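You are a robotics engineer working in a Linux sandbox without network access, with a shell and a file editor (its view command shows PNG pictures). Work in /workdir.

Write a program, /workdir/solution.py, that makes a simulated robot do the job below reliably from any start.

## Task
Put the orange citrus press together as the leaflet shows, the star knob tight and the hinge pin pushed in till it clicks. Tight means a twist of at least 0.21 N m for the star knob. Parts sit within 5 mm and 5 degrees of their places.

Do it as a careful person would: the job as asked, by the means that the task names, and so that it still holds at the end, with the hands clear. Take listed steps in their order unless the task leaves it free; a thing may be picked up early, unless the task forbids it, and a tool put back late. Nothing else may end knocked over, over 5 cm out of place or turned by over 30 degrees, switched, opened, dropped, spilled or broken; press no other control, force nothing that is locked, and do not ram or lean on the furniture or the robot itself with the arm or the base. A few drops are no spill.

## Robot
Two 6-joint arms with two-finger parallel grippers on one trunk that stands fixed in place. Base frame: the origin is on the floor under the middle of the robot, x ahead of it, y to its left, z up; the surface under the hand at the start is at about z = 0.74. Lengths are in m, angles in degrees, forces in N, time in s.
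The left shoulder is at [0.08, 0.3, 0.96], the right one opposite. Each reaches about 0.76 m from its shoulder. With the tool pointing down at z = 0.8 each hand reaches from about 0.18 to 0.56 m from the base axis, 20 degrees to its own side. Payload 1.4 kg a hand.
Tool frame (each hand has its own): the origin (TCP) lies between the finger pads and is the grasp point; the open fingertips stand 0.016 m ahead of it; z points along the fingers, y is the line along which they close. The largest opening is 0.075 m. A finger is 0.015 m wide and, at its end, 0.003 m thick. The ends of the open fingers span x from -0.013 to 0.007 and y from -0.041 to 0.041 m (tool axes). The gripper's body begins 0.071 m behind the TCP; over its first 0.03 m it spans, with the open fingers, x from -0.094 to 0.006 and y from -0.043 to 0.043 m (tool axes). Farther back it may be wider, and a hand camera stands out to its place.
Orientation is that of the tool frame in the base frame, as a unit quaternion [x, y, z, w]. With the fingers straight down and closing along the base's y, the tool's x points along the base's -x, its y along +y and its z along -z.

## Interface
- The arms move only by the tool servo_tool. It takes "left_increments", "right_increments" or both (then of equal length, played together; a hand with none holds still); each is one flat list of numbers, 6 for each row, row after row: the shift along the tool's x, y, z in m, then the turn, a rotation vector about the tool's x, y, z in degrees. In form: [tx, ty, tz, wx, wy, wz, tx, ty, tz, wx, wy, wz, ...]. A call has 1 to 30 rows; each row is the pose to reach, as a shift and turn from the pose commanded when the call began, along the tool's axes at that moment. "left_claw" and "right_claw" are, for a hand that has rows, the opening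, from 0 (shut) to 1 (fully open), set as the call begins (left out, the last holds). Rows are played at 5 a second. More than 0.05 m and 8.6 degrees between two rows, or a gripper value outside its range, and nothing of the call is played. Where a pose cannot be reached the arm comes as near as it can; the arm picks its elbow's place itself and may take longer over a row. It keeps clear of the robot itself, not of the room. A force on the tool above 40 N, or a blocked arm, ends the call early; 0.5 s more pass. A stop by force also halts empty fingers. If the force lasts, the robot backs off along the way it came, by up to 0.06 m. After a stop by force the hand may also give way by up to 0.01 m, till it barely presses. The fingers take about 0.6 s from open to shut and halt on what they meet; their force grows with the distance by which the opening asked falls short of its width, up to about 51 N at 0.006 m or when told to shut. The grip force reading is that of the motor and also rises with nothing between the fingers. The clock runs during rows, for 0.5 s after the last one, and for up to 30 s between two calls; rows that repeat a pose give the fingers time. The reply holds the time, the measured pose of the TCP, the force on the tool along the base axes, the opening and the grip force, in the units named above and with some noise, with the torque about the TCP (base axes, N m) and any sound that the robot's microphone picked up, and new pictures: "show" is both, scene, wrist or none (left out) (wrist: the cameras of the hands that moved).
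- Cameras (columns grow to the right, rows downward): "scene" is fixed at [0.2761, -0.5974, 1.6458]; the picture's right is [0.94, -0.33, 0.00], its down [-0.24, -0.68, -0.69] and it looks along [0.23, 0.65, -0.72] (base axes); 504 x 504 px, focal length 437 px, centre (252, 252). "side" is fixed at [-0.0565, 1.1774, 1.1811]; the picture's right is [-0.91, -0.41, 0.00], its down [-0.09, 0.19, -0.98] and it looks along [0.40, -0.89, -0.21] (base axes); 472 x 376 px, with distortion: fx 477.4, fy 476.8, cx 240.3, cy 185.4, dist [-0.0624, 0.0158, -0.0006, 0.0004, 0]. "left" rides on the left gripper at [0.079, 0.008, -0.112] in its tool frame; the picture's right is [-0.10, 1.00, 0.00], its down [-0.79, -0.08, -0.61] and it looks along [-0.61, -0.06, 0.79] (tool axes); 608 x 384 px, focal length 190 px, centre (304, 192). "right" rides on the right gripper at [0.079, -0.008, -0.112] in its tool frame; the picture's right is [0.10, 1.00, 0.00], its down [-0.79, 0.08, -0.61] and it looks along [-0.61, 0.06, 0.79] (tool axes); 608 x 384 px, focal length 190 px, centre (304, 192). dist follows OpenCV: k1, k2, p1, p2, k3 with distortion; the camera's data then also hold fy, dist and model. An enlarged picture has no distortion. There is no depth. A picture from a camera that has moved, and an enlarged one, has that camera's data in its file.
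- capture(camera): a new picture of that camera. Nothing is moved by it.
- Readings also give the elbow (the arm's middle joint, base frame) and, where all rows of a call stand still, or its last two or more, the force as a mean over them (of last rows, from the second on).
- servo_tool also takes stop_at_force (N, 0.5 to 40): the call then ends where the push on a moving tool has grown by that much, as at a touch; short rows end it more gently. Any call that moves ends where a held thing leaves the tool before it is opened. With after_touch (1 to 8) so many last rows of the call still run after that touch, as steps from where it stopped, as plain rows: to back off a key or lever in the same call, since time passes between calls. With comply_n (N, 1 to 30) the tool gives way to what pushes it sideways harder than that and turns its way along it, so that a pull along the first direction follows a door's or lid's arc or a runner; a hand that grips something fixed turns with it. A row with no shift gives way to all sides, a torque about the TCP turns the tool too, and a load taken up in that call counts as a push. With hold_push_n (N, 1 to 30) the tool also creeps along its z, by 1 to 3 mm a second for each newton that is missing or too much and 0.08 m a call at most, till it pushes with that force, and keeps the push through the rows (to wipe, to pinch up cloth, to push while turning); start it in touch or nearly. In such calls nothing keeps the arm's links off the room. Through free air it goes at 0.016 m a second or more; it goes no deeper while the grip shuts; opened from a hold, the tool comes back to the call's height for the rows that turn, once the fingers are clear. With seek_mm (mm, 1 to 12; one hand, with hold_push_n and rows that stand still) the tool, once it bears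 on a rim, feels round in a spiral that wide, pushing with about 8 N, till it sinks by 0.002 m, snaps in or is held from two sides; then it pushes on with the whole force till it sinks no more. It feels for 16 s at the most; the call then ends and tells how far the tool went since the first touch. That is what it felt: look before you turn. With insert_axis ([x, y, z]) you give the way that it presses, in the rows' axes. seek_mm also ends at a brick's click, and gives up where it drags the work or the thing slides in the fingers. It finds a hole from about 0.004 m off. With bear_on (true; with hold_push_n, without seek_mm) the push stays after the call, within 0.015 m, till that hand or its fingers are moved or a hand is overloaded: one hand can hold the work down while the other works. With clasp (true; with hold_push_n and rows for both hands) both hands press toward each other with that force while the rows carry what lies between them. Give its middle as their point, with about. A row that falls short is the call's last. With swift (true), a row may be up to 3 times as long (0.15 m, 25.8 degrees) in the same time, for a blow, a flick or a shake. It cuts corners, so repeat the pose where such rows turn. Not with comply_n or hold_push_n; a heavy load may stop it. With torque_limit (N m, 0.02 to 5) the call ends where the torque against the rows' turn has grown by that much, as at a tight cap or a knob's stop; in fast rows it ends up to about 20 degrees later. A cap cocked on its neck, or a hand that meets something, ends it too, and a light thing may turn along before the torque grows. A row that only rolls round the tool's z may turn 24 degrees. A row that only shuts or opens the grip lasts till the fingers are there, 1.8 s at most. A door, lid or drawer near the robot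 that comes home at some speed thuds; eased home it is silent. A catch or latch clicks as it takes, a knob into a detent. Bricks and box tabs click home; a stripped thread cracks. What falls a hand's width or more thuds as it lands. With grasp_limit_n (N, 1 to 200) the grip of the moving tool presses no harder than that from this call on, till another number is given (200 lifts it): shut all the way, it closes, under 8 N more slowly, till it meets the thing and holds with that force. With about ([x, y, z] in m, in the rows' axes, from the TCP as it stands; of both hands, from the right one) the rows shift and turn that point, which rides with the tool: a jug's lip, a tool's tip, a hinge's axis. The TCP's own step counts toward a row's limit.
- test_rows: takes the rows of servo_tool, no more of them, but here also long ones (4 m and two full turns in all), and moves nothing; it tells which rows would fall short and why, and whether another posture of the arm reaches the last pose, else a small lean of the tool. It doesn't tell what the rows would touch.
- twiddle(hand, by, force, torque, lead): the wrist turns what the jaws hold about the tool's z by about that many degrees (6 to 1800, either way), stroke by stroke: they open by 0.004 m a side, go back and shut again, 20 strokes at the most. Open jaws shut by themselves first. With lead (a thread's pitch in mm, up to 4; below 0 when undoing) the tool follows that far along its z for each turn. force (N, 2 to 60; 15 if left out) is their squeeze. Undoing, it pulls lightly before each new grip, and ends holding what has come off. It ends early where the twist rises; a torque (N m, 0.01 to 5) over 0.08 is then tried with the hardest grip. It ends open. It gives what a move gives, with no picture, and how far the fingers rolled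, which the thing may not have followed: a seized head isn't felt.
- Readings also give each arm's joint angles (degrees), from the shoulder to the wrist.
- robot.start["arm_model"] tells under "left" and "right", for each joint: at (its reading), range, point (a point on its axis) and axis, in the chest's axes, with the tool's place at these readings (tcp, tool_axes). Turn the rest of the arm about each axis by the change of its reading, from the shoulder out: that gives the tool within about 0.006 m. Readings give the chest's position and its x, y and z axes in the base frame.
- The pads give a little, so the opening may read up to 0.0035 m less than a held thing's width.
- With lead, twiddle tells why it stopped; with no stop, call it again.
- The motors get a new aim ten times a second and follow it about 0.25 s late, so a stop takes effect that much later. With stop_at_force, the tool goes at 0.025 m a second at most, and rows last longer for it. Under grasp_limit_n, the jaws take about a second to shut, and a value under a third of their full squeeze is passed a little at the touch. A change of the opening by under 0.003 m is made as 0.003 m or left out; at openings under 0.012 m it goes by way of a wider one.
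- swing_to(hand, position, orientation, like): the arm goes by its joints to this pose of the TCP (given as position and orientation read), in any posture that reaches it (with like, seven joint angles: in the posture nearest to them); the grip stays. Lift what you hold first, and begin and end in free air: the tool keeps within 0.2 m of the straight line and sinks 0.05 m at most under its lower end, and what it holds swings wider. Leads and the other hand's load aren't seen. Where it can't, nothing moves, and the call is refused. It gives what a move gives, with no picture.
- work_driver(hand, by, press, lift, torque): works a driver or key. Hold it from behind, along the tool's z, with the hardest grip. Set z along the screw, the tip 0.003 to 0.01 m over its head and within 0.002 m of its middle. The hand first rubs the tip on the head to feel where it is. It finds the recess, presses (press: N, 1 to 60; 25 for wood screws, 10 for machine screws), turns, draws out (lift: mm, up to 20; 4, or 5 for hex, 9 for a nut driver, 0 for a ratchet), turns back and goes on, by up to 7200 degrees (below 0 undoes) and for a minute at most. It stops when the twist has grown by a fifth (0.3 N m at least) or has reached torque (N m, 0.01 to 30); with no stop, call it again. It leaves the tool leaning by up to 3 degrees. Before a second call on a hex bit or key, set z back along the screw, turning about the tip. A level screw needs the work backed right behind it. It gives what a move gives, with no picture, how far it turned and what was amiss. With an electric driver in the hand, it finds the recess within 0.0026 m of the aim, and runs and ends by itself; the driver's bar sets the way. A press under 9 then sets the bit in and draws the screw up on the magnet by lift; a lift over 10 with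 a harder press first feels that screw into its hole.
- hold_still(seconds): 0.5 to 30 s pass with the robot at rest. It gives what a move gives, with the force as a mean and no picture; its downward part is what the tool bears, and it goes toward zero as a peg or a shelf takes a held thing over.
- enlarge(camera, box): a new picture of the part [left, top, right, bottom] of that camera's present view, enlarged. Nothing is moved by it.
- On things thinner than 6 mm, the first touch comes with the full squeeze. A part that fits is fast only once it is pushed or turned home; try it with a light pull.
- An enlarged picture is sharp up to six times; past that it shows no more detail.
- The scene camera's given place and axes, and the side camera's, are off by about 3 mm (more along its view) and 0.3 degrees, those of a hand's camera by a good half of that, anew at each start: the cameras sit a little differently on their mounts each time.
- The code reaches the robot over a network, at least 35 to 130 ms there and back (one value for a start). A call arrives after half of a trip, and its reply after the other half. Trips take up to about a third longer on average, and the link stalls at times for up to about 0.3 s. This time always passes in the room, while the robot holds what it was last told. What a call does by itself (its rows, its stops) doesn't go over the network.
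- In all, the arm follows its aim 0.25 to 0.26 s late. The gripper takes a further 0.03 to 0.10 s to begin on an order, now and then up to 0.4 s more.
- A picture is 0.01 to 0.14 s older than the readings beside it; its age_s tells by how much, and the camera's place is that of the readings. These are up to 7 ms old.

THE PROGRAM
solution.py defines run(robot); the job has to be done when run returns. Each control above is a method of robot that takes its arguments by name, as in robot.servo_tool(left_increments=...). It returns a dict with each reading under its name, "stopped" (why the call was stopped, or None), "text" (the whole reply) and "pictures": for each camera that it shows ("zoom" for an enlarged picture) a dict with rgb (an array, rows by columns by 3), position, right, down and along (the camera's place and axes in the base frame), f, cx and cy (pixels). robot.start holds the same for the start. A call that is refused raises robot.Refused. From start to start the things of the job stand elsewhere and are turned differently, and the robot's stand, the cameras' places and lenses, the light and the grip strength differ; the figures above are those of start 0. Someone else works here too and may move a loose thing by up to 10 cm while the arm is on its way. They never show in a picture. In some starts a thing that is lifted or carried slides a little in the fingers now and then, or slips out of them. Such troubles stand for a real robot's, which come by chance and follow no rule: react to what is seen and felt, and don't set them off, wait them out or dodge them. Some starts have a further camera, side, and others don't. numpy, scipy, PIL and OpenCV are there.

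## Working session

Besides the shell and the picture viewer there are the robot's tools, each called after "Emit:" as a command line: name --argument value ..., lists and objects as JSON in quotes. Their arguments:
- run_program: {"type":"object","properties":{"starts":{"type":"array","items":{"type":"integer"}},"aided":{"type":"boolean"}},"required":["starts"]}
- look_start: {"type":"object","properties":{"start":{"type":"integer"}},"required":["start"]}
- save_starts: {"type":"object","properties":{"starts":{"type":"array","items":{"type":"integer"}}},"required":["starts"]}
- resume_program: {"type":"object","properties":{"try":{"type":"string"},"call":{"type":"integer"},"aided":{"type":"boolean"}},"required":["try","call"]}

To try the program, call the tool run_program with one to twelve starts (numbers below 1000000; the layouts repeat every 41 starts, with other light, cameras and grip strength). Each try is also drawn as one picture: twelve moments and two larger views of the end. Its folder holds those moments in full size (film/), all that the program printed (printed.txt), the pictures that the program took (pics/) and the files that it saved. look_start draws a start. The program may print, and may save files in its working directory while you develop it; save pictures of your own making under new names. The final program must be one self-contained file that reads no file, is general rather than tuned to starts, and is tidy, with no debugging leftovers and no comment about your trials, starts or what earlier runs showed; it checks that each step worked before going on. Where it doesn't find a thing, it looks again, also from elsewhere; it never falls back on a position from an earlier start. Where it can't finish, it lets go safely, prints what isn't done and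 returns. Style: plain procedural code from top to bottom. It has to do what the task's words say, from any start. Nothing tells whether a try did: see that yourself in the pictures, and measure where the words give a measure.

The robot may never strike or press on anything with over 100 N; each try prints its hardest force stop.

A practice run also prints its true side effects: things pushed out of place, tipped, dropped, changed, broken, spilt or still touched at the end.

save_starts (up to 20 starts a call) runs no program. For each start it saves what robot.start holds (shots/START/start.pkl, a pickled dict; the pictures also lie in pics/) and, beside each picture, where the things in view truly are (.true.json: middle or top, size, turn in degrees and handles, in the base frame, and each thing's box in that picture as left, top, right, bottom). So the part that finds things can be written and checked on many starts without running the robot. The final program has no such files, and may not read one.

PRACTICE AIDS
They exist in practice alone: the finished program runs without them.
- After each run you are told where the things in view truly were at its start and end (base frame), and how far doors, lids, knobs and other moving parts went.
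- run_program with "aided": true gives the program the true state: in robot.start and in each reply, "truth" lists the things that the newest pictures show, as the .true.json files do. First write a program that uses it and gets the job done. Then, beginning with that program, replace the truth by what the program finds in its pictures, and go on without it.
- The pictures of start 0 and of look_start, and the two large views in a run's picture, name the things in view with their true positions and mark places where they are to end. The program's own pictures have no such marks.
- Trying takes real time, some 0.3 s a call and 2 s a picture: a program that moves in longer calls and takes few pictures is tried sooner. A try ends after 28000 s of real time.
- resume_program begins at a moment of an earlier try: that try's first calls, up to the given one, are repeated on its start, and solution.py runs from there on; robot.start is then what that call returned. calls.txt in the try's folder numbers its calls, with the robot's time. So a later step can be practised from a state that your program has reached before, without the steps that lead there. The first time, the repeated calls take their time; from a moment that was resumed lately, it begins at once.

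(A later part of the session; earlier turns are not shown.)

```bash
cd /workdir && cat src/d_parts.py src/e_world.py src/f_look.py
```

```text
# ---------------------------------------------------------------- the parts (outlines in mm)

ALONG_X, ALONG_Y = turn('y', 90), turn('x', -90)


def fork_ear(y0, y1):
    a = np.radians(np.linspace(-90, 90, 11))
    outer = np.vstack([[15, 11], np.stack([30 + 10.4 * np.cos(a), 21.3 + 10.4 * np.sin(a)], 1), [15, 31.6], [15, 21.3]])
    a = np.concatenate([[-2.4], a, [2.4, np.pi]])
    inner = np.stack([30 + 4.2 * np.cos(a), 21.3 + 4.2 * np.sin(a)], 1)
    return loft([np.stack([o[:, 0], np.full(len(o), y), o[:, 1]], 1)
                 for o, y in ((outer, y0), (outer, y1), (inner, y1), (inner, y0))], ORANGE, hollow=True)


def stand_foot(inset, z):
    return oblong(-33 + inset, 148.7 - inset, 57.9 - inset, z, 39.6 - inset, 6)


def stud_hole(z):
    return circle(4.6, z, 16) @ rot('z', -11.25)


FOOT = [loft([stand_foot(2.5, 3), stand_foot(0, 5.5), stand_foot(0, 12.6), stand_foot(1.3, 15.6), stand_foot(4.3, 17)],
             ORANGE, sharp=60),
        lathe([(36.2, 17), (36.2, 17.5)], BLACK, x=85),
        loft([square(23.7, 17, 5, 3), square(17, 30, 4, 3), square(16.8, 46, 3, 3)], ORANGE)]
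MESH = {
    'stand base': mesh(*FOOT),
    'stand': mesh(
        *FOOT,
        loft([square(9.8, 46), square(9.8, 196.6), square(8.2, 200)], STEEL, sharp=20),
        loft([square(16, 105.7, 1.5), square(16, 112, 1.5)], STEEL),
        lathe([(3.7, 200), (3.7, 218), (2.2, 220)], STEEL, n=12, sharp=60)),
    'ring': mesh(
        loft([square(16.5, 0, 4, 3), square(16.5, 36, 4, 3), square(10.2, 36, 0.01, 3), square(10.2, 0, 0.01, 3)],
             ORANGE, hollow=True),
        lathe([(49.2, 0), (49.2, 11.6), (41.1, 11.6), (41.1, 0)], ORANGE, hollow=True, n=48, x=85),
        slab([(15.5, 0.6), (37.3, 0.6), (37.3, 10.1), (15.5, 30.2)], -6.8, 6.8, ORANGE)),
    'funnel': mesh(
        lathe([(15.6, 0), (15.6, 8), (39.5, 20.5), (39.5, 32.5), (47, 32.5), (47, 50), (45, 50), (45, 35), (37.7, 35),
               (37.7, 23), (14.1, 9), (14.1, 0)], STEEL, hollow=True, n=40)),
    'cone': mesh(
        lathe([(43, 1.7), (43, 2)], STEEL, n=48),
        lathe([(24.6, 2), (24.2, 13.5), (20.6, 21.5), (15.3, 29.5), (6.9, 36.5), (1, 41)], STEEL, n=24, sharp=100),
        *[loft([oblong(28.3, 39, 1.2, 1.9), oblong(28.3, 39, 1.2, 2.02)], BLACK, place=turn('z', 15 * k))
          for k in range(24)]),
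    'head': mesh(
        loft([square(16.1, 0, 2.6, 3), square(16.1, 28.3, 2.6, 3)], ORANGE),
        loft([square(16.5, 28.3, 1, 3), square(16.5, 36, 1, 3), stud_hole(36), stud_hole(28.3)], ORANGE, hollow=True),
        fork_ear(6.6, 14.6), fork_ear(-14.6, -6.6),
        loft([oblong(15, 39, 14.5, 0), oblong(15, 39, 14.5, 9.5)], ORANGE)),
    'knob': mesh(
        loft([lobed(15.5, 2.6, 6, 9.2, 36), lobed(15.9, 2.6, 6, 9.6, 36), lobed(15.9, 2.6, 6, 20.4, 36),
              lobed(13.3, 2.6, 6, 23, 36)], BLACK),
        lathe([(9.8, 0), (9.8, 9.2)], BLACK, n=20)),
    'lever': mesh(
        lathe([(10.4, -6), (10.4, 6), (4.1, 6), (4.1, -6)], ORANGE, hollow=True, place=ALONG_Y, n=20),
        loft([oblong(5.5, 132.5, 5.6, -6.9), oblong(5.5, 132.5, 5.6, 7.1)], ORANGE),
        lathe([(9.3, 131.4), (10.4, 132.5), (11.1, 187.2), (7.6, 190.8)], BLACK, place=ALONG_X, n=16, sharp=60),
        lathe([(37.5, -62), (35.6, -52), (32.5, -42), (27.4, -32), (17.7, -22), (5.2, -15.8), (5.2, -6.9)], STEEL,
              n=24, x=55)),
    'pin': mesh(
        loft([circle(10.1, -21.5, 6), circle(11.1, -20.5, 6), circle(11.1, -1, 6), circle(10.1, 0, 6)], BLACK,
             place=ALONG_X @ turn('z', 30)),
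        lathe([(3.6, 0), (3.6, 30), (1.3, 36.8)], STEEL, place=ALONG_X, n=12, sharp=60)),
    'board': mesh(loft([oblong(-150, 150, 180, 0), oblong(-150, 150, 180, 9)], GREY)),
}
PARTS = ('stand', 'ring', 'funnel', 'cone', 'head', 'knob', 'lever', 'pin')
TITLE = dict(stand='stand', ring='ring arm', funnel='funnel', cone='reamer cone', head='fork head', knob='star knob',
             lever='lever', pin='hinge pin', board='board')
SURFACE = {name: cloud(MESH[name], 0.003) for name in PARTS}
MESH = {name: dict(m, shell=cloud(m, spacing), skin=cloud(m, spacing, corners=False))
        for name, m in MESH.items() for spacing in [0.012 if np.ptp(m['V']) > 0.07 else 0.007]}
TABLE, BOARD_TOP = 0.74, 0.749

# The turns that leave a part looking the same.
SYMMETRY = {name: np.eye(4)[None] for name in MESH}
SYMMETRY.update({name: np.array([turn(axis, 360 * k / n) for k in range(n)])
                 for name, axis, n in (('funnel', 'z', 24), ('cone', 'z', 24), ('knob', 'z', 6), ('pin', 'x', 6))})

# Where each part belongs in the stand's frame, and the part that it goes onto.
PLACE = dict(stand=np.eye(4), ring=shift(0, 0, 0.112), funnel=shift(0.085, 0, 0.091), cone=shift(0.085, 0, 0.126),
             head=shift(0, 0, 0.172), knob=shift(0, 0, 0.208), lever=shift(0.03, 0, 0.1933),
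             pin=shift(0.03, -0.0146, 0.1933) @ turn('z', 90))
MATE = dict(ring='stand', funnel='ring', cone='funnel', head='stand', knob='stand', lever='head', pin='head')

# How far from its place a part's straight way in begins, and how far from it the close fit begins.
ENTRY = dict(ring=0.113, funnel=0.04, cone=0.022, head=0.053, knob=0.017, lever=0.043, pin=0.042)
MOUTH = dict(ring=0.088, funnel=0.02, cone=0.014, head=0.028, knob=0.012, lever=0.021, pin=0.037)

# How a part can lie, turned from upright about its x and then its y: the usual ways, some of them partly on the
# board's edge, and the ways in which it may land after a fall.
RESTS = dict({name: [(0, 0)] for name in MESH}, funnel=[(0, 0), (0, 41), (0, 22)],
             knob=[(0, 0), (90, 0), (180, 0), (65, 0)], lever=[(0, 0), (0, 34), (0, 11), (14, 32), (-14, 32)])
FALLEN = dict(ring=[(180, 11.6)], funnel=[(180, 0)], cone=[(0, 132)], head=[(90, 0), (-90, 0), (0, -90), (180, 0)],
              lever=[(112, 0), (-112, 0)], pin=[(0, 14), (0, -90)])
# The ways in which a part can be put down for another grasp.
STEADY = dict(ring=[(0, 0), (180, 11.6)], funnel=[(0, 0), (0, 41)], cone=[(0, 0)], head=[(0, 0), (90, 0), (-90, 0)],
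              knob=[(0, 0), (90, 0)], lever=[(0, 0), (0, 34)], pin=[(0, 0)])


def rest_pose(name, rest):
    """A part lying in that way, with its middle over the origin and its lowest point at z = 0."""
    T = turn('y', rest[1]) @ turn('x', rest[0])
    V = apply(T, MESH[name]['V'])
    middle = (V.min(0) + V.max(0)) / 2
    return shift(-middle[0], -middle[1], 0 if rest == (0, 0) and name in ('stand', 'cone') else -V[:, 2].min()) @ T


# ---------------------------------------------------------------- the gripper (mm, tool frame)

# Along a finger: z, the x of its sloping back, and its thickness. Its front is at x = 7.
FINGER = np.array([(16, -13, 3), (-8, -35, 9), (-28, -55, 19), (-42, -75, 25), (-62, -94, 25)], float)
PALM = -47


def finger(side, width, grow=0.0):
    half = 500 * width
    rings = [np.array([(x, side * y, z + (grow if z > 0 else 0)) for x, y in (
        (7 + grow, half - grow), (back - grow, half - grow), (back - grow, half + thick + grow),
        (7 + grow, half + thick + grow))]) for z, back, thick in FINGER]
    return loft(rings, HIDING)


def gripper_body():
    return [loft([oblong(-95, 7, 44, PALM), oblong(-95, 7, 44, -82)], HIDING),
            lathe([(33, -82), (33, -190)], HIDING, n=8, x=-44)]


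def gripper_mesh(width):
    return mesh(finger(1, width, 0.7), finger(-1, width, 0.7), *gripper_body())


def gripper_points():
    """Points on the shut gripper, the side to which each moves as it opens, and the margin that each wants."""
    fine, coarse = cloud(mesh(finger(1, 0)), 0.004), cloud(mesh(finger(1, 0)), 0.014)
    one = np.vstack([fine[fine[:, 2] > 0.002], coarse[coarse[:, 2] < 0]])
    body = cloud(mesh(gripper_body()[0], loft([oblong(68, 99, 20, -102), oblong(68, 99, 20, -136)], HIDING),
                      loft([oblong(-10, 68, 6, -114), oblong(-10, 68, 6, -126)], HIDING)), 0.022)
    points = np.vstack([one, one * [1, -1, 1], body])
    side = np.repeat([1, -1, 0], [len(one), len(one), len(body)])
    return points, side, np.interp(points[:, 2], [-0.11, -0.08, -0.02, 0.002], [0.012, 0.003, 0.0015, 0])


GRIPPER = gripper_points()


# ---------------------------------------------------------------- what is believed, and how firmly
# One Kalman filter holds the arms' joint errors, what else sets each hand off its reading, the cameras' mounts
# and the parts. Each pose is kept in the frame of what carries it: the room (None), a hand or the stand.

HANDS = ('left', 'right')
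UNKNOWNS = [hand + what for hand in HANDS for what in (' joints', '', ' camera')] + ['scene camera', 'board', *PARTS]
SLOT = {name: slice(6 * k, 6 * k + 6) for k, name in enumerate(UNKNOWNS)}
world = {}


class Trouble(Exception):
    """Something went otherwise than planned; the step is to be begun again."""


def spread(metres, degrees):
    return np.diag(np.concatenate([np.broadcast_to(metres, 3), np.radians(np.broadcast_to(degrees, 3))]) ** 2)


def in_axes_of(T, covariance):
    R = np.kron(np.eye(2), T[:3, :3])
    return R.T @ covariance @ R


FLEX = spread(0.0014, 0.3)


def believe(name, value, covariance, on=None):
    P = world['P']
    P[SLOT[name]], P[:, SLOT[name]] = 0, 0
    P[SLOT[name], SLOT[name]] = covariance
    world['value'][name], world['on'][name] = value, on


def doubt(name, covariance):
    world['P'][SLOT[name], SLOT[name]] += covariance


def forget(name):
    world['value'].pop(name, None)
    world['on'].pop(name, None)


def known(name):
    return name in world['value'] and (world['on'][name] != 'stand' or known('stand'))


def loose_parts():
    return [name for name in PARTS[1:] if known(name) and world['on'][name] is None]


def where(name, value=None):
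    """The pose of a hand, camera or part in the base frame."""
    value = value or world['value']
    if name is None:
        return np.eye(4)
    if name in HANDS:
        return arm_pose(name, world['joints'][name] + np.degrees(value[name + ' joints'])) @ value[name]
    return where(world['on'][name], value) @ value[name]


def bearers(name):
    if name is None:
        return []
    return [name, name + ' joints'] if name in HANDS else [name] + bearers(world['on'][name])


def changed(name, value, x):
    return value + x if name.endswith('joints') else nudge(value, x)


def relation(frame, name):
    """The pose of a thing in a frame, and how it changes with each unknown."""
    T = inv(where(frame)) @ where(name)
    H = np.zeros((6, len(world['P'])))
    for key in set(bearers(frame)) ^ set(bearers(name)):
        for k, x in enumerate(1e-4 * np.eye(6)):
            value = {**world['value'], key: changed(key, world['value'][key], x)}
            H[:, SLOT[key].start + k] = offset_of(T, inv(where(frame, value)) @ where(name, value)) / 1e-4
    return T, H


def absorb(H, S, offset, information):
    """Takes in that a relation, expected with covariance S, turned out to lie at this offset."""
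    gain = np.linalg.solve(S, H @ world['P']).T
    x = gain @ offset
    P = world['P'] - gain @ (S - np.linalg.inv(np.linalg.inv(S) + information)) @ gain.T
    world['P'] = (P + P.T) / 2
    for name, value in world['value'].items():
        world['value'][name] = changed(name, value, x[SLOT[name]])


def insist(name, point, height, within):
    """Takes in that a point of a part is at this height."""
    T, H = relation(None, name)
    S = H @ world['P'] @ H.T
    g = np.concatenate([T[2, :3], np.cross(point, T[2, :3])])
    absorb(H, S, S @ g * (height - apply(T, point)[2]) / (g @ S @ g + within ** 2), np.outer(g, g) / within ** 2)


def relabel(name, turned):
    """Describes a part by another of the poses that look the same."""
    R = np.kron(np.eye(2), turned[:3, :3])
    world['value'][name] = world['value'][name] @ turned
    world['P'][SLOT[name]] = R.T @ world['P'][SLOT[name]]
    world['P'][:, SLOT[name]] = world['P'][:, SLOT[name]] @ R


def note_reading(hand, reading):
    """Takes in where a hand reads. The farther its arm went, the less is known of its flex."""
    q = arm_joints(hand, reading)[0]
    went = np.linalg.norm(q - world['joints'].get(hand, q))
    world['reading'][hand], world['joints'][hand] = reading, q
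    if went > 0.3:
        kept = np.exp(-went / 150)
        world['value'][hand] = blend(np.eye(4), world['value'][hand], kept)
        world['P'][SLOT[hand]] *= kept
        world['P'][:, SLOT[hand]] *= kept
        doubt(hand, (1 - kept ** 2) * FLEX)


def note(reply):
    world['reply'] = reply
    for hand in HANDS:
        note_reading(hand, pose(Rotation.from_quat(reply[hand + '_orientation']).as_matrix(), reply[hand + '_position']))
    return reply


def reading_for(hand, T):
    """The reading at which the hand truly is at T."""
    q = arm_joints(hand, T @ inv(world['value'][hand]))[0]
    return arm_pose(hand, q - np.degrees(world['value'][hand + ' joints']))


def opening(hand):
    return world['reply'][hand + '_gripper_width']


def place_of(name):
    """Where a part belongs now, in the base frame."""
    return where(MATE[name]) @ inv(PLACE[MATE[name]]) @ PLACE[name]


def way_out(name):
    return -where('head')[:3, 1] if name == 'pin' else where('stand')[:3, 2]


def held_by(hand):
    return next((name for name in PARTS if world['on'].get(name) == hand), None)


def begin(robot):
    world.clear()
    world.update(robot=robot, P=np.zeros((6 * len(UNKNOWNS),) * 2), value={}, on={}, reading={}, joints={}, lens={},
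                 aim={}, heard=0, tried=[], far=AREA[1, 0])
    note(robot.start)
    world['aim'].update(world['reading'])
    for camera in ('scene',) + HANDS:
        view = as_view(robot.start['pictures'][camera])
        world['lens'][camera] = {key: view[key] for key in ('f', 'centre', 'size')}
        if camera == 'scene':
            believe('scene camera', view['camera'], spread((0.002, 0.002, 0.005), 0.25))
        else:
            believe(camera + ' joints', np.zeros(6), np.eye(6) * np.radians(1.3) ** 2)
            believe(camera, np.eye(4), FLEX)
            world['lens'][camera]['mount'] = mount = inv(world['reading'][camera]) @ view['camera']
            believe(camera + ' camera', mount, spread(0.0011, 0.13), camera)


# ---------------------------------------------------------------- looking at things

def photograph(camera, points, margin=0.01):
    """An enlarged picture that takes in these points of the base frame, or None if they are out of view."""
    lens = world['lens'][camera]
    P = apply(inv(where(camera + ' camera')), points)
    P = P[P[:, 2] > 0.03]
    if not len(P):
        return None
    uv, pad = project(lens, P), margin * lens['f'] / P[:, 2:]
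    low, high = np.maximum((uv - pad).min(0), 0), np.minimum((uv + pad).max(0), lens['size'])
    if (high - low < 4).any():
        return None
    half = lens['size'] * np.clip(((high - low) / lens['size']).max(), 1 / 6, 1) / 2
    middle = np.clip((low + high) / 2, half, lens['size'] - half)
    box = [int(round(v)) for v in (*(middle - half), *(middle + half))]
    return enlarged(camera, box)


def enlarged(camera, box):
    view = as_view(world['robot'].enlarge(camera=camera, box=box)['pictures']['zoom'])
    view['frame'] = camera + ' camera'
    if camera in HANDS:
        note_reading(camera, view['camera'] @ inv(world['lens'][camera]['mount']))
    return view


def arm_links(hand, q):
    """Points along the arm's links, from the shoulder to the gripper's motor, for one or many postures."""
    az, a2, a3, pitch = np.radians([q[..., 0], q[..., 1], q[..., 1] + q[..., 2] - ELBOW_BEND, q[..., 1:4].sum(-1)])
    flat = np.stack([np.cos(az), np.sin(az), 0 * az], -1)
    points = [SHOULDER[hand] + SHOULDER_OUT * flat]
    for length, a, n in ((UPPER_ARM, a2, 4), (FOREARM, a3, 6), (WRIST_LINK, pitch, 2)):
        for _ in range(n):
            points.append(points[-1] + length / n * (np.sin(a)[..., None] * flat + np.cos(a)[..., None] * UP))
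    return np.stack(points, -2)


def arm_bodies(hand):
    """An arm as meshes with their poses, for what it hides."""
    links = arm_links(hand, world['joints'][hand])[[0, 4, 10, 12]]
    solids = []
    for a, b in zip(links, links[1:]):
        along = Rotation.align_vectors([b - a], [UP])[0].as_matrix()
        length = 1000 * np.linalg.norm(b - a)
        solids.append(lathe([(48, -30), (48, length + 30)], HIDING, place=pose(along, a), n=6))
    return [(gripper_mesh(opening(hand)), where(hand)), (mesh(*solids), np.eye(4))]


def in_front(view, name):
    """The bodies that may hide a part or lie behind it, with their poses in the camera's frame."""
    to_camera = inv(where(view['frame']))
    bodies = [(MESH[other], where(other)) for other in PARTS if other != name and known(other)]
    for hand in HANDS:
        bodies += arm_bodies(hand)[:1 if view['frame'].startswith(hand) else 2]
    own = project(view, apply(to_camera @ where(name), MESH[name]['V']))
    low, high = np.maximum(own.min(0) - 20, 0), np.minimum(own.max(0) + 20, view['size'])
    near = []
    for m, T in bodies:
        uv = project(view, apply(to_camera @ T, m['V']))
        if (uv.max(0) > low).all() and (uv.min(0) < high).all():
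            near.append((m, to_camera @ T))
    return near


def colour_match(view, m, T, others):
    """The share of a mesh's visible surface that has its colour in the picture."""
    shape = template(view, m, T, others, patches=60)
    if shape is None:
        return 0.0
    patch = shape['first'] >= 24
    u, v = np.clip(project(view, apply(T, shape['points'][patch])), 0, view['size'] - 1).astype(int).T
    if 'colours' not in view:
        view['colours'] = np.array(colour_maps(view['layers']))
    return view['colours'][shape['first'][patch] - 24, v, u].mean()


def best_fit(view, name, slack=0.0):
    """The best of several fits of a part that may have shifted by the covariance slack.

    Its score is the share of its edges that the picture bears out; its evidence also counts how much of it is
    seen and how far it is from where it was expected."""
    m, others = MESH[name], in_front(view, name)
    T0, H = relation(view['frame'], name)
    S = H @ world['P'] @ H.T + in_axes_of(T0, spread((0.00015, 0.00015, 0.003 * abs(T0[2, 3])), 0.15)) + slack
    size = np.sqrt(np.diag(S)[:3].max() + np.diag(S)[3:].max() * np.ptp(m['V']) ** 2 / 16)
    starts = [(T0, np.clip(2.5 * size, 0.002, 0.008))]
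    if size > 0.0012:
        starts += [(T, min(2 * size, 0.004)) for T in likely_starts(view, m, T0, S, others, 3 if size < 0.004 else 6)]
    fits = []
    for start, reach in starts:
        T, information, score, length = fit_edges(view, m, T0, S, others, reach, start, 250)
        d = offset_of(T0, T)
        fits.append(dict(T=T, H=H, S=S, offset=d, information=information, score=score, length=length,
                         surprise=0.5 * d @ np.linalg.solve(S, d), slack=slack))
    weight = min(np.median([f['length'] for f in fits]), 0.6) / 0.004
    for f in fits:
        f['evidence'] = min(weight, f['length'] / 0.003) * (f['score'] - 0.15) - f['surprise']
    best = max(fits, key=lambda f: f['evidence'])
    best['colour'] = colour_match(view, m, best['T'], others)
    return best


def convincing(fit):
    return fit['score'] > 0.3 and fit['evidence'] > 4 and fit['colour'] > 0.55


def learn(name, fit):
    doubt(name, fit['slack'])
    absorb(fit['H'], fit['S'], fit['offset'], fit['information'])


def measure(view, name, unless=None):
    """Fits a part to a picture and learns from it. With unless, the part may have shifted by that covariance."""
    if view is None or not known(name):
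        return False
    fit = best_fit(view, name)
    if unless is not None:
        loose = best_fit(view, name, unless)
        if convincing(loose) and (not convincing(fit) or loose['evidence'] > fit['evidence'] + 4):
            fit = loose
    if convincing(fit):
        learn(name, fit)
    return convincing(fit)


def corners(name):
    return apply(where(name), MESH[name]['shell'])
```

```bash
cd /workdir && cat src/g_search.py src/h_plan.py
```

```text
# ---------------------------------------------------------------- searching

PLAN_PIXEL = 0.0014
AREA = np.array([(0.15, -0.52), (0.76, 0.46)])
TEMPLATES = {}


def plan_view(views, area):
    """Pictures from one camera, joined and redrawn as if it looked straight down on the table."""
    eye = where(views[0]['frame'])
    size = np.ceil((area[1] - area[0])[::-1] / PLAN_PIXEL).astype(int)
    plan = dict(camera=pose(np.array([[0, -1, 0], [-1, 0, 0], [0, 0, -1.0]]), eye[:3, 3]), size=size,
                f=(eye[2, 3] - BOARD_TOP) / PLAN_PIXEL, centre=(area[1] - eye[:2, 3])[::-1] / PLAN_PIXEL)
    u, v = np.meshgrid(np.arange(size[0]), np.arange(size[1]))
    P = apply(inv(eye), np.stack([area[1, 0] - PLAN_PIXEL * v, area[1, 1] - PLAN_PIXEL * u, BOARD_TOP + 0 * u], -1))
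    total, weight = np.zeros((*u.shape, 3), np.float32), np.zeros(u.shape, np.float32)
    for view in views:
        uv = project(view, P).astype(np.float32)
        inside = np.clip(np.minimum(uv, view['size'] - 1 - uv).min(-1), 0, 15) * (P[..., 2] > 0.02)
        blur = max(0.3, 0.3 * PLAN_PIXEL * view['f'] / np.median(P[..., 2].clip(0.1)))
        total += inside[..., None] * cv2.remap(cv2.GaussianBlur(view['rgb'], (0, 0), blur), uv, None, cv2.INTER_CUBIC)
        weight += inside
    plan['seen'] = weight > 0
    rgb = total / np.maximum(weight, 1e-3)[..., None]
    rgb[~plan['seen']] = np.median(rgb[plan['seen']], 0) if plan['seen'].any() else 0
    plan.update(rgb=rgb, layers=layers_of(rgb, 0.6), area=area)
    plan['lens'], plan['maps'] = resampled(plan, 1, 150)
    return plan


def template_from(name, rest, azimuth, elevation):
    """The template of a part that lies in a given way, for a direction of view."""
    key = name, rest, round(azimuth / 15) % 24, round(elevation / 12)
    if key not in TEMPLATES:
        eye = turn('z', 15 * key[2]) @ turn('y', -90 - 12 * key[3]) @ shift(0, 0, -0.7)
        m = MESH.get(name + ' base', MESH[name])
        TEMPLATES[key] = template(dict(f=1000, centre=np.zeros(2)), m, inv(eye) @ rest_pose(name, rest), clip=False)
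    return TEMPLATES[key]


def candidates(plan, name, rests, count):
    """The poses on the table at which a part's templates match a plan view best."""
    eye, to_camera = plan['camera'][:3, 3], inv(plan['camera'])
    tile = min(0.14 * (eye[2] - TABLE), 0.11)
    radius = np.ptp(MESH[name]['V'], axis=0)[:2].max() / 2
    colour = dict(knob=BLACK, pin=BLACK, funnel=STEEL, cone=STEEL, board=GREY).get(name, ORANGE)
    hint = cv2.blur(plan['maps'][24 + colour, 150:-150, 150:-150] * plan['seen'], (6, 6)) > 170
    near_hint = cv2.distanceTransform(np.uint8(~hint), cv2.DIST_L2, 3) * PLAN_PIXEL
    found = []
    for rest in rests:
        lie = rest_pose(name, rest)
        height = min(apply(lie, MESH[name]['V'])[:, 2].max(), 0.07) / 2 * (name != 'stand')
        period = 360 / len(SYMMETRY[name]) if rest in ((0, 0), (180, 0)) and name != 'pin' else 360
        period = 180 if name == 'board' else period
        yaws = np.arange(0, period, 15 if name == 'funnel' else 4 if name == 'cone' and period < 360 else 0.36 / radius)
        yaws -= 90 * (name == 'board')
        level = TABLE if name in ('stand', 'board') else BOARD_TOP
        turned = np.array([turn('z', yaw) @ lie for yaw in yaws])
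        for x in np.arange(plan['area'][0, 0] + tile / 2, plan['area'][1, 0], tile):
            for y in np.arange(plan['area'][0, 1] + tile / 2, plan['area'][1, 1], tile):
                u, v = np.clip(project(plan, apply(to_camera, [x, y, level + height])), 0, plan['size'] - 1).astype(int)
                sight = eye - (x, y, level)
                elevation = np.degrees(np.arcsin(unit(sight)[2]))
                if near_hint[v, u] > 0.7 * (tile + radius) or elevation < 22:
                    continue
                azimuth = np.degrees(np.arctan2(sight[1], sight[0]))
                shapes = [template_from(name, rest, azimuth - yaw, elevation) for yaw in yaws]
                poses = moved(turned, (x, y, level))
                pixel = PLAN_PIXEL * (eye[2] - level - height) / (eye[2] - BOARD_TOP)
                scores, steps = match(plan['lens'], plan['maps'], shapes, to_camera @ poses, tile / 2 / pixel, 2)
                for _ in range(2):
                    k, v, u = np.unravel_index(scores.argmax(), scores.shape)
                    found.append((scores[k, v, u] - 0.02 * (rest != (0, 0)), moved(poses[k], -pixel * np.array([steps[v], steps[u], 0]))))
                    scores[k, max(v - 3, 0):v + 4, max(u - 3, 0):u + 4] = 0
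    found.sort(key=lambda f: -f[0])
    best = []
    for score, T in found:
        if len(best) == count:
            break
        if name not in ('stand', 'board') and not over_board(middle_of(name, T)):
            T = moved(T, (TABLE - BOARD_TOP) * (T[:3, 3] - eye) / (T[2, 3] - eye[2]))
        alike = [np.linalg.norm(middle_of(name, T) - middle_of(name, B)) < 0.012
                 and min(gap(T @ turned, B)[1] for turned in SYMMETRY[name]) < 18 for B in best]
        if not any(alike) and not overlaps(name, T):
            best.append(T)
    return best


def overlaps(name, T):
    """Whether a part at T would take up the room of another one."""
    if name == 'board':
        return False
    near = obstacles(name).query(apply(T, MESH[name]['shell']), distance_upper_bound=0.005)[0]
    return np.isfinite(near).mean() > 0.12


def resting(name, T, metres=0.004, degrees=5):
    """How surely a part is at T, given that it lies there."""
    if name in ('stand', 'board'):
        return in_axes_of(T, spread((metres, metres, 0.0005), (0.15, 0.15, degrees / 2)))
    feet = apply(T, MESH[name]['shell'])
    on_board = over_board(feet[feet[:, 2] < feet[:, 2].min() + 0.012], -0.005)
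    level = known('board') and on_board.all() and (tilt_of(T) < 4 or tilt_of(T) > 176)
    tip = 6 if not level else 1.5
    rolled = spread(0, (0, 0, 12 * (name == 'knob')))
    return rolled + in_axes_of(T, spread((metres, metres, 0.0015 if level else 0.004), (tip, tip, degrees)))


def close_up(camera, name, views):
    """An enlarged picture of where a part is believed to be: one of these views if it will do, else a new one."""
    for view in views:
        uv = project(view, apply(inv(where(view['frame'])), corners(name)))
        if (uv > 10).all() and (uv < view['size'] - 10).all():
            return view
    view = photograph(camera, corners(name), 0.025)
    views += [view] if view else []
    return view


def find(camera, plan, name, rests, least):
    """Looks closely at the places in a plan view where a part may be, and takes the best if it is convincing."""
    views, best = [], None
    for T in candidates(plan, name, rests, 7):
        if best and best['worth'] > least + 0.15 and np.linalg.norm(middle_of(name, T) - middle_of(name, best['guess'])) > 0.06:
            continue
        believe(name, T, resting(name, T))
        view = close_up(camera, name, views)
        fit = best_fit(view, name) if view else None
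        if fit and convincing(fit):
            whole = outline(view, MESH[name], fit['T'], clip=False)
            seen = min(1.0, 1.5 * fit['length'] / (whole['length'] @ whole['weight']))
            fit.update(guess=T, worth=seen * fit['score'] * fit['colour'] - 0.004 * fit['surprise'])
            best = fit if best is None or fit['worth'] > best['worth'] else best
    forget(name)
    if best and best['worth'] > least:
        believe(name, best['guess'], resting(name, best['guess']))
        learn(name, best)
        if name not in ('stand', 'board'):
            rest_on_floor(name)
    return known(name)


def rest_on_floor(name):
    P = apply(where(name), SURFACE[name])
    floor = np.where(over_board(P, -0.003), BOARD_TOP, TABLE)
    k = (P[:, 2] - floor).argmin()
    insist(name, SURFACE[name][k], floor[k], 0.002)


def middle_of(name, T):
    return apply(T, (MESH[name]['V'].min(0) + MESH[name]['V'].max(0)) / 2)


# ---------------------------------------------------------------- room to move

TRUNK_FRONT, TRUNK_TOP = 0.162, 0.867


def obstacles(*without):
    """The surfaces of all parts that are neither held nor named."""
    points = [apply(where(name), SURFACE[name]) for name in PARTS
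              if known(name) and name not in without and world['on'][name] not in HANDS]
    return cKDTree(np.vstack(points + [[0, 0, 0]]))


def over_board(points, margin=0.0):
    if not known('board'):
        return np.ones(np.shape(points)[:-1], bool)
    local = apply(inv(where('board')), points)
    return (np.abs(local[..., :2]) < MESH['board']['V'].max(0)[:2] + margin).all(-1)


def floor_at(points):
    return np.where(over_board(points), BOARD_TOP, TABLE)


def fixed_gaps(P):
    """How far points are from the table, the board and the robot's trunk."""
    trunk = np.hypot(np.maximum(P[..., 0] - TRUNK_FRONT, 0), np.maximum(P[..., 2] - TRUNK_TOP, 0))
    posts = np.hypot(np.hypot(P[..., 0] - 0.06, np.abs(P[..., 1]) - 0.3), np.maximum(P[..., 2] - 1.0, 0)) - 0.065
    return np.minimum(P[..., 2] - np.where(over_board(P, 0.004), BOARD_TOP, TABLE), np.minimum(trunk, posts))


def clutter_height(P):
    """How high things that are not looked at may stand around the board and the stand's strip of table."""
    if not known('board') or not known('stand'):
        return np.where(P[..., 0] > 0.2, 0.97, TABLE)
    x, y = P[..., 0], P[..., 1] - where('board')[1, 3]
    height = np.where((y < -0.21) | (y > 0.39), 0.78, TABLE)
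    height = np.where((y > 0.48) & (x > 0.2), 0.95, height)
    return np.maximum(height, TABLE + np.minimum(2 * (x - world['far']), 0.3))


def gripper_at(tools, width):
    points, side, margin = GRIPPER
    across = np.reshape(width, (-1, 1, 1)) / 2 * side[:, None] * tools[:, None, :3, 1]
    return carried(tools, points) + across, margin


def gaps(hand, tools, width, tree, load=None, far=0.02, passing=False):
    """For each tool pose, the least gap (up to far) between the arm, with its load, and anything else.

    The fingers keep off unseen clutter only in passing."""
    def least(P, margin, wary):
        near = np.minimum(tree.query(P, distance_upper_bound=far + np.max(margin))[0], fixed_gaps(P))
        return (np.minimum(near, np.where(wary, P[..., 2] - clutter_height(P), far + 1)) - margin).min(1)

    motor = carried(tools, np.array([(-0.044, 0, -0.1), (-0.044, 0, -0.14)]))
    links = np.concatenate([arm_links(hand, arm_joints(hand, tools)[0])[:, 4:], motor], 1)
    found = np.minimum(least(*gripper_at(tools, width), passing | (GRIPPER[1] == 0)), least(links, 0.048, True))
    if load is not None:
        found = np.minimum(found, least(carried(tools, load), 0.001, passing))
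    return np.minimum(found, far)


def room(hand, tools):
    """Degrees left to the nearest joint limit, allowing for the joints' errors."""
    q = arm_joints(hand, tools)[0]
    return np.minimum(arm_joints(hand, tools)[1], joint_room(q - np.degrees(world['value'][hand + ' joints'])))


# ---------------------------------------------------------------- grasps

def pinch(point, width, leans, depths=(2, 5, 8), about=('z', 0), fitting=(), middle=-3.0, cost=0.0):
    """Grasps across a point of a part (mm), closing along its y turned by about, leaning by each of leans.

    A positive lean lowers the hand's camera. The leans in fitting are those at which the part may be fitted."""
    grasps = []
    for lean in leans:
        for depth in depths:
            x = middle + 5 * np.sin(np.radians(lean))
            T = shift(*np.array(point) / 1000) @ turn(*about) @ turn('y', 180 - lean) @ shift(-x / 1000, 0, -depth / 1000)
            grasps.append(dict(T=T, width=width / 1000, fits=lean in fitting,
                               cost=cost + 0.06 * depth + 0.5 * (wrap(lean, 180) / 60) ** 2))
    return grasps


def straddle(frame, width, leans, low, top, fitting=(), cost=0.0):
    """Grasps of a wall that runs along a frame's x: the fingers reach down to low (mm), centred below its top."""
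    grasps = []
    for lean in leans:
        P = GRIPPER[0][GRIPPER[1] == 1] @ rot('y', 180 - lean).T
        rise = low / 1000 - P[:, 2].min()
        x = P[P[:, 2] + rise < top / 1000, 0]
        grasps.append(dict(T=frame @ shift(-(x.min() + x.max()) / 2, 0, rise) @ turn('y', 180 - lean),
                           width=width / 1000, fits=lean in fitting, cost=cost + 0.4 + 0.5 * (lean / 60) ** 2))
    return grasps


def grasps_of(name):
    """The grasps of a part in which the open fingers are clear of it."""
    every, some, flipped = range(-180, 180, 15), range(-60, 61, 10), ('z', 180)
    if name == 'stand':
        grasps = [g for k in range(4) for g in pinch((0, 0, 183), 19.6, range(-30, 51, 10), (2,), ('z', 90 * k),
                                                     range(-30, 51), cost=0.4 * (1 - k % 2))]
    elif name == 'ring':
        grasps = (pinch((29, 0, 21.5), 13.6, (0,), (8,), fitting=(0,)) + pinch((30, 0, 21.5), 13.6, (4,), (8,), fitting=(4,))
                  + pinch((-2, 0, 20), 33, every, (2, 8)) + pinch((-2, 0, 20), 33, every, (2, 8), flipped))
        for a in range(-135, 136, 45):
            for side in (90, -90):
                wall = shift(0.085) @ turn('z', a) @ shift(0.044) @ turn('z', side)
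                grasps += straddle(wall, 11, some, 2.5, 11.6, cost=0.3)
    elif name == 'funnel':
        leans = range(-40, 71, 5)
        grasps = [g for side in (0.0445, -0.0445) for g in straddle(shift(0, side), 5, leans, 38, 50, leans)]
        grasps += pinch((0, 0, 4.5), 31.2, range(90, 271, 15), (6, 10), cost=0.3)
    elif name == 'cone':
        grasps = straddle(np.eye(4), 49, range(-45, 61, 5), 4.8, 14, range(-30, 51))
        for about in (('z', 0), flipped):
            grasps += [dict(g, T=turn('x', 90) @ g['T']) for g in pinch((0, 1.5, 37), 1.5, some, (11,), about, cost=0.5)]
    elif name == 'head':
        grasps = (pinch((-1, 0, 21), 33, range(-180, 180, 10), (2, 6), fitting=(0, 10, 20, 30))
                  + pinch((-1, 0, 21), 33, every, (2, 6), flipped))
        for side in (90, -90):
            grasps += pinch((-1, 0, 18), 36, every, (2, 6), ('x', side), cost=0.2)
    elif name == 'knob':
        grasps = (pinch((0, 0, 15), 29, (0,), (4,), fitting=(0,), middle=0.0, cost=-0.2) + pinch((0, 0, 15), 29, every, (4, 8))
                  + pinch((0, 0, 15), 31.8, every, (4, 8), ('z', 30), cost=0.3))
    elif name == 'lever':
        grasps = pinch((75, 0, 0), 11.2, range(-90, 91, 10), (4,), fitting=(0, 10, 20))
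        for about in (('z', 0), flipped):
            grasps += pinch((108, 0, 0), 11.2, every, (4,), about, cost=0.2)
        for a in range(0, 360, 15):
            grasps += pinch((144, 0, 0), 21, range(-45, 46, 15), (4, 8), ('x', a), cost=0.6)
        grasps += [dict(g, T=shift(0.144) @ turn('z', 180) @ shift(-0.144) @ g['T']) for g in grasps[-336:]]
    else:
        grasps = (pinch((-14, 0, 0), 22, some, (8.5, 10.5), flipped, (-10, 0))
                  + pinch((-11, 0, 0), 22, range(-90, 91, 10), (8.5, 10.5)))
    tools, widths = np.array([g['T'] for g in grasps]), np.array([open_for(g) for g in grasps])
    tree, clear = cKDTree(SURFACE[name]), np.ones(len(grasps), bool)
    for width in (widths, widths - 0.008):
        P, margin = gripper_at(tools, width)
        clear &= (tree.query(P, distance_upper_bound=0.02)[0] - margin).min(1) > 0.0017
    return [g for g, ok in zip(grasps, clear) if ok]


def open_for(grasp):
    return min(grasp['width'] + 0.02, 0.075)


def stand_off(name):
    """From a grasp to where the hand waits before it and goes after it."""
    return shift(-0.04, 0, -0.005) if name == 'stand' else shift(0, 0, -0.03 if name == 'knob' else -0.045)


# ---------------------------------------------------------------- which hand takes a part, how, and where to

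LIFT = 0.03


def hold_costs(hand, name, poses, grasps, tree, entry=None, least_gap=0.0009, least_room=1.5):
    """For each pose of a part and each grasp: its cost (inf if it can't be done) and the best symmetric turn."""
    G, width = np.array([g['T'] for g in grasps]), np.array([open_for(g) for g in grasps])
    tools = poses[:, None, None] @ SYMMETRY[name][None, None] @ G[None, :, None]
    along = LIFT * UP if entry is None else entry
    stages = np.stack([tools, tools @ stand_off(name), moved(tools, along / 2), moved(tools, along)])
    spare = room(hand, stages).min(0)
    tips = stages[0] @ np.array([[0.007, -0.013], [0, 0], [0.016, 0.016], [1, 1]])
    ok = (spare > least_room) & (tips[..., 2, :].min(-1) > TABLE)
    if entry is not None:
        ok &= np.array([g['fits'] for g in grasps])[:, None]
        width = width - 0.008
    cost = np.where(ok, 2 * np.exp(-spare / 5) + np.exp(-spare / 30), np.inf)
    # Of a round part's many turns, only the handiest few are checked for collisions.
    cost[cost > np.sort(cost, -1)[..., min(5, cost.shape[-1] - 1), None]] = np.inf
    k = np.nonzero(np.isfinite(cost))
    for stage in stages[:2] if entry is None else stages:
        gap_left = gaps(hand, stage[k], width[k[1]], tree, far=0.008) if len(k[0]) else np.zeros(0)
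        cost[k] += np.where(gap_left > least_gap, 0.5 * (1 - gap_left / 0.008) ** 2, np.inf)
        k = np.nonzero(np.isfinite(cost))
    return cost.min(-1) + [g['cost'] for g in grasps], cost.argmin(-1)


def free_spots(name, rests, count):
    """Poses on the board where a part could be put down, clear of the others and of the stand's way."""
    dice, tree = np.random.default_rng(len(world['tried'])), obstacles(name)
    spots = []
    for _ in range(40 * count):
        at = apply(where('board'), [*dice.uniform(-1, 1, 2) * (0.125, 0.155), 0])
        T = shift(*at[:2], BOARD_TOP) @ turn('z', dice.uniform(0, 360)) @ rest_pose(name, rests[len(spots) % len(rests)])
        P = apply(T, MESH[name]['shell'])
        feet = P[P[:, 2] < BOARD_TOP + 0.008]
        if over_board(feet, -0.004).all() and tree.query(P, distance_upper_bound=0.02)[0].min() > 0.012:
            spots.append(T)
            if len(spots) == count:
                break
    return np.array(spots).reshape(-1, 4, 4)


def choose_carry(name, aside=False):
    """The first carry of the cheapest way to a part's place, or only aside onto the board.

    Gives the hand, the grasp and the spot to put it down, which is None if it goes straight to its place."""
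    grasps, tree = grasps_of(name), obstacles(name)

    def costs(poses, entry=None):
        found = [hold_costs(hand, name, poses, grasps, tree, entry) for hand in HANDS]
        return np.hstack([f[0] for f in found]), np.hstack([f[1] for f in found])

    first, turns = costs(where(name)[None])
    last = np.zeros_like(first) if aside else costs(place_of(name)[None], ENTRY[name] * way_out(name))[0]
    for tried_name, tried_hand, T in world['tried']:
        if tried_name == name:
            like = [np.exp(-gap(T, g['T'])[1] / 20 - gap(T, g['T'])[0] / 0.03) for g in grasps]
            first[0].reshape(2, -1)[HANDS.index(tried_hand)] += 0.7 * np.array(like)
    total, spots = (first + last)[0] + (np.inf if aside else 0), [None] * first.shape[1]
    for rests, count in (([(0, 0)], 50), (STEADY[name], 90)):
        if total.min() < 5 or (count > 50 and np.isfinite(total.min())):
            break
        between = free_spots(name, rests, count)
        if not len(between):
            continue
        there = costs(between)[0]
        onward = (there + last).min(1)
        onward = np.minimum(onward, np.array([((there + row).min(1) + onward).min() for row in there]) + 2.5)
        ways = first + there + onward[:, None] + 2
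        better = ways.min(0) < total
        spots = [between[ways[:, k].argmin()] if better[k] else spots[k] for k in range(len(total))]
        total = np.minimum(total, ways.min(0))
    k = total.argmin()
    if not np.isfinite(total[k]):
        raise Trouble('no hand can take the ' + TITLE[name] + ' and bring it on')
    relabel(name, SYMMETRY[name][turns[0, k]])
    return HANDS[k // len(grasps)], grasps[k % len(grasps)], spots[k]


def holding_costs(hand, name, poses, entry=None):
    """What it costs the hand to bring the part that it holds to each of these poses."""
    grasp = dict(T=inv(world['value'][name]), width=opening(hand), fits=True, cost=0.0)
    return hold_costs(hand, name, poses, [grasp], obstacles(), entry, least_gap=-0.001, least_room=0)[0][:, 0]


def handiest(hand, name, T, entry):
    """Of the poses that look like T, the one to which the hand best brings the part that it holds."""
    poses = T @ SYMMETRY[name]
    tools = poses @ inv(world['value'][name])
    tree, worth = obstacles(), np.inf
    for stage in (tools, moved(tools, entry), tools @ stand_off(name)):
        clear = gaps(hand, stage, opening(hand) + 0.01, tree, far=0.012)
        worth = np.minimum(worth, np.minimum(room(hand, stage), 30) - 3000 * (0.012 - clear))
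    return poses[worth.argmax()]


# ---------------------------------------------------------------- the stand's own place

STAND_MIDDLE, STAND_BESIDE, STAND_LIFT = 0.058, 0.285, 0.016


def stand_spot(yaw):
    """The stand at that yaw, beside the board with room to turn, and as near to the robot as the board is."""
    board = where('board')
    x = np.clip(apply(board, [-0.15, 0.09, 0])[0], 0.295, 0.34) + STAND_MIDDLE
    y = (STAND_BESIDE - apply(inv(board), [x, 0, TABLE])[1]) / board[1, 1]
    return shift(x, y, TABLE) @ turn('z', yaw) @ shift(-STAND_MIDDLE)


def stand_path(A, B, by):
    """Upright poses from A to B: across to B's distance from the board, then along it, turning by that angle."""
    a, b = apply(A, [STAND_MIDDLE, 0, 0]), apply(B, [STAND_MIDDLE, 0, 0])
    across = where('board')[:3, 1]
    via = a + across * (across @ (b - a))
    stages = [(a, 0)] + [(via + s * (b - via), s * by) for s in np.linspace(0, 1, 13)]
    return np.array([shift(*p[:2], TABLE) @ turn('z', yaw_of(A) + angle) @ shift(-STAND_MIDDLE) for p, angle in stages])


def stand_carries(A, B, grasps):
    """The cheapest carry of the stand from A to B by the left hand: cost, grasp and turn."""
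    G = np.array([g['T'] for g in grasps])
    ends = room('left', np.array([A, B])[:, None] @ G @ stand_off('stand')).min(0)
    best = (np.inf, None, 0)
    short = wrap(yaw_of(B) - yaw_of(A))
    for by in (short, short - np.copysign(360, short)):
        tools = moved(stand_path(A, B, by)[:, None] @ G, STAND_LIFT * UP)
        roll = arm_joints('left', tools)[0][..., 5]
        spare = np.minimum(room('left', tools).min(0), ends) - 1000 * (np.abs(np.diff(roll, axis=0)).max(0) > 90)
        cost = np.where(spare > 2.5, 2 * np.exp(-np.maximum(spare, 0) / 5) + [g['cost'] for g in grasps], np.inf)
        if cost.min() + abs(by) / 200 < best[0]:
            best = (cost.min() + abs(by) / 200, grasps[cost.argmin()], by)
    return best


def choose_stand_carry():
    """The first carry of the cheapest way to the stand's place: its grasp and the poses that the stand goes through."""
    grasps, here, goal = grasps_of('stand'), where('stand'), stand_spot(0)
    best = (*stand_carries(here, goal, grasps), goal)
    for yaw in range(-165, 181, 15):
        spot = stand_spot(yaw)
        cost, grasp, by = stand_carries(here, spot, grasps)
        cost += 1.5 + min(stand_carries(spot, goal, grasps)[0], 10 + abs(yaw) / 10)
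        if cost < best[0]:
            best = (cost, grasp, by, spot)
    if not np.isfinite(best[0]):
        raise Trouble('the stand is out of reach')
    return best[1], stand_path(here, best[3], best[2])
```

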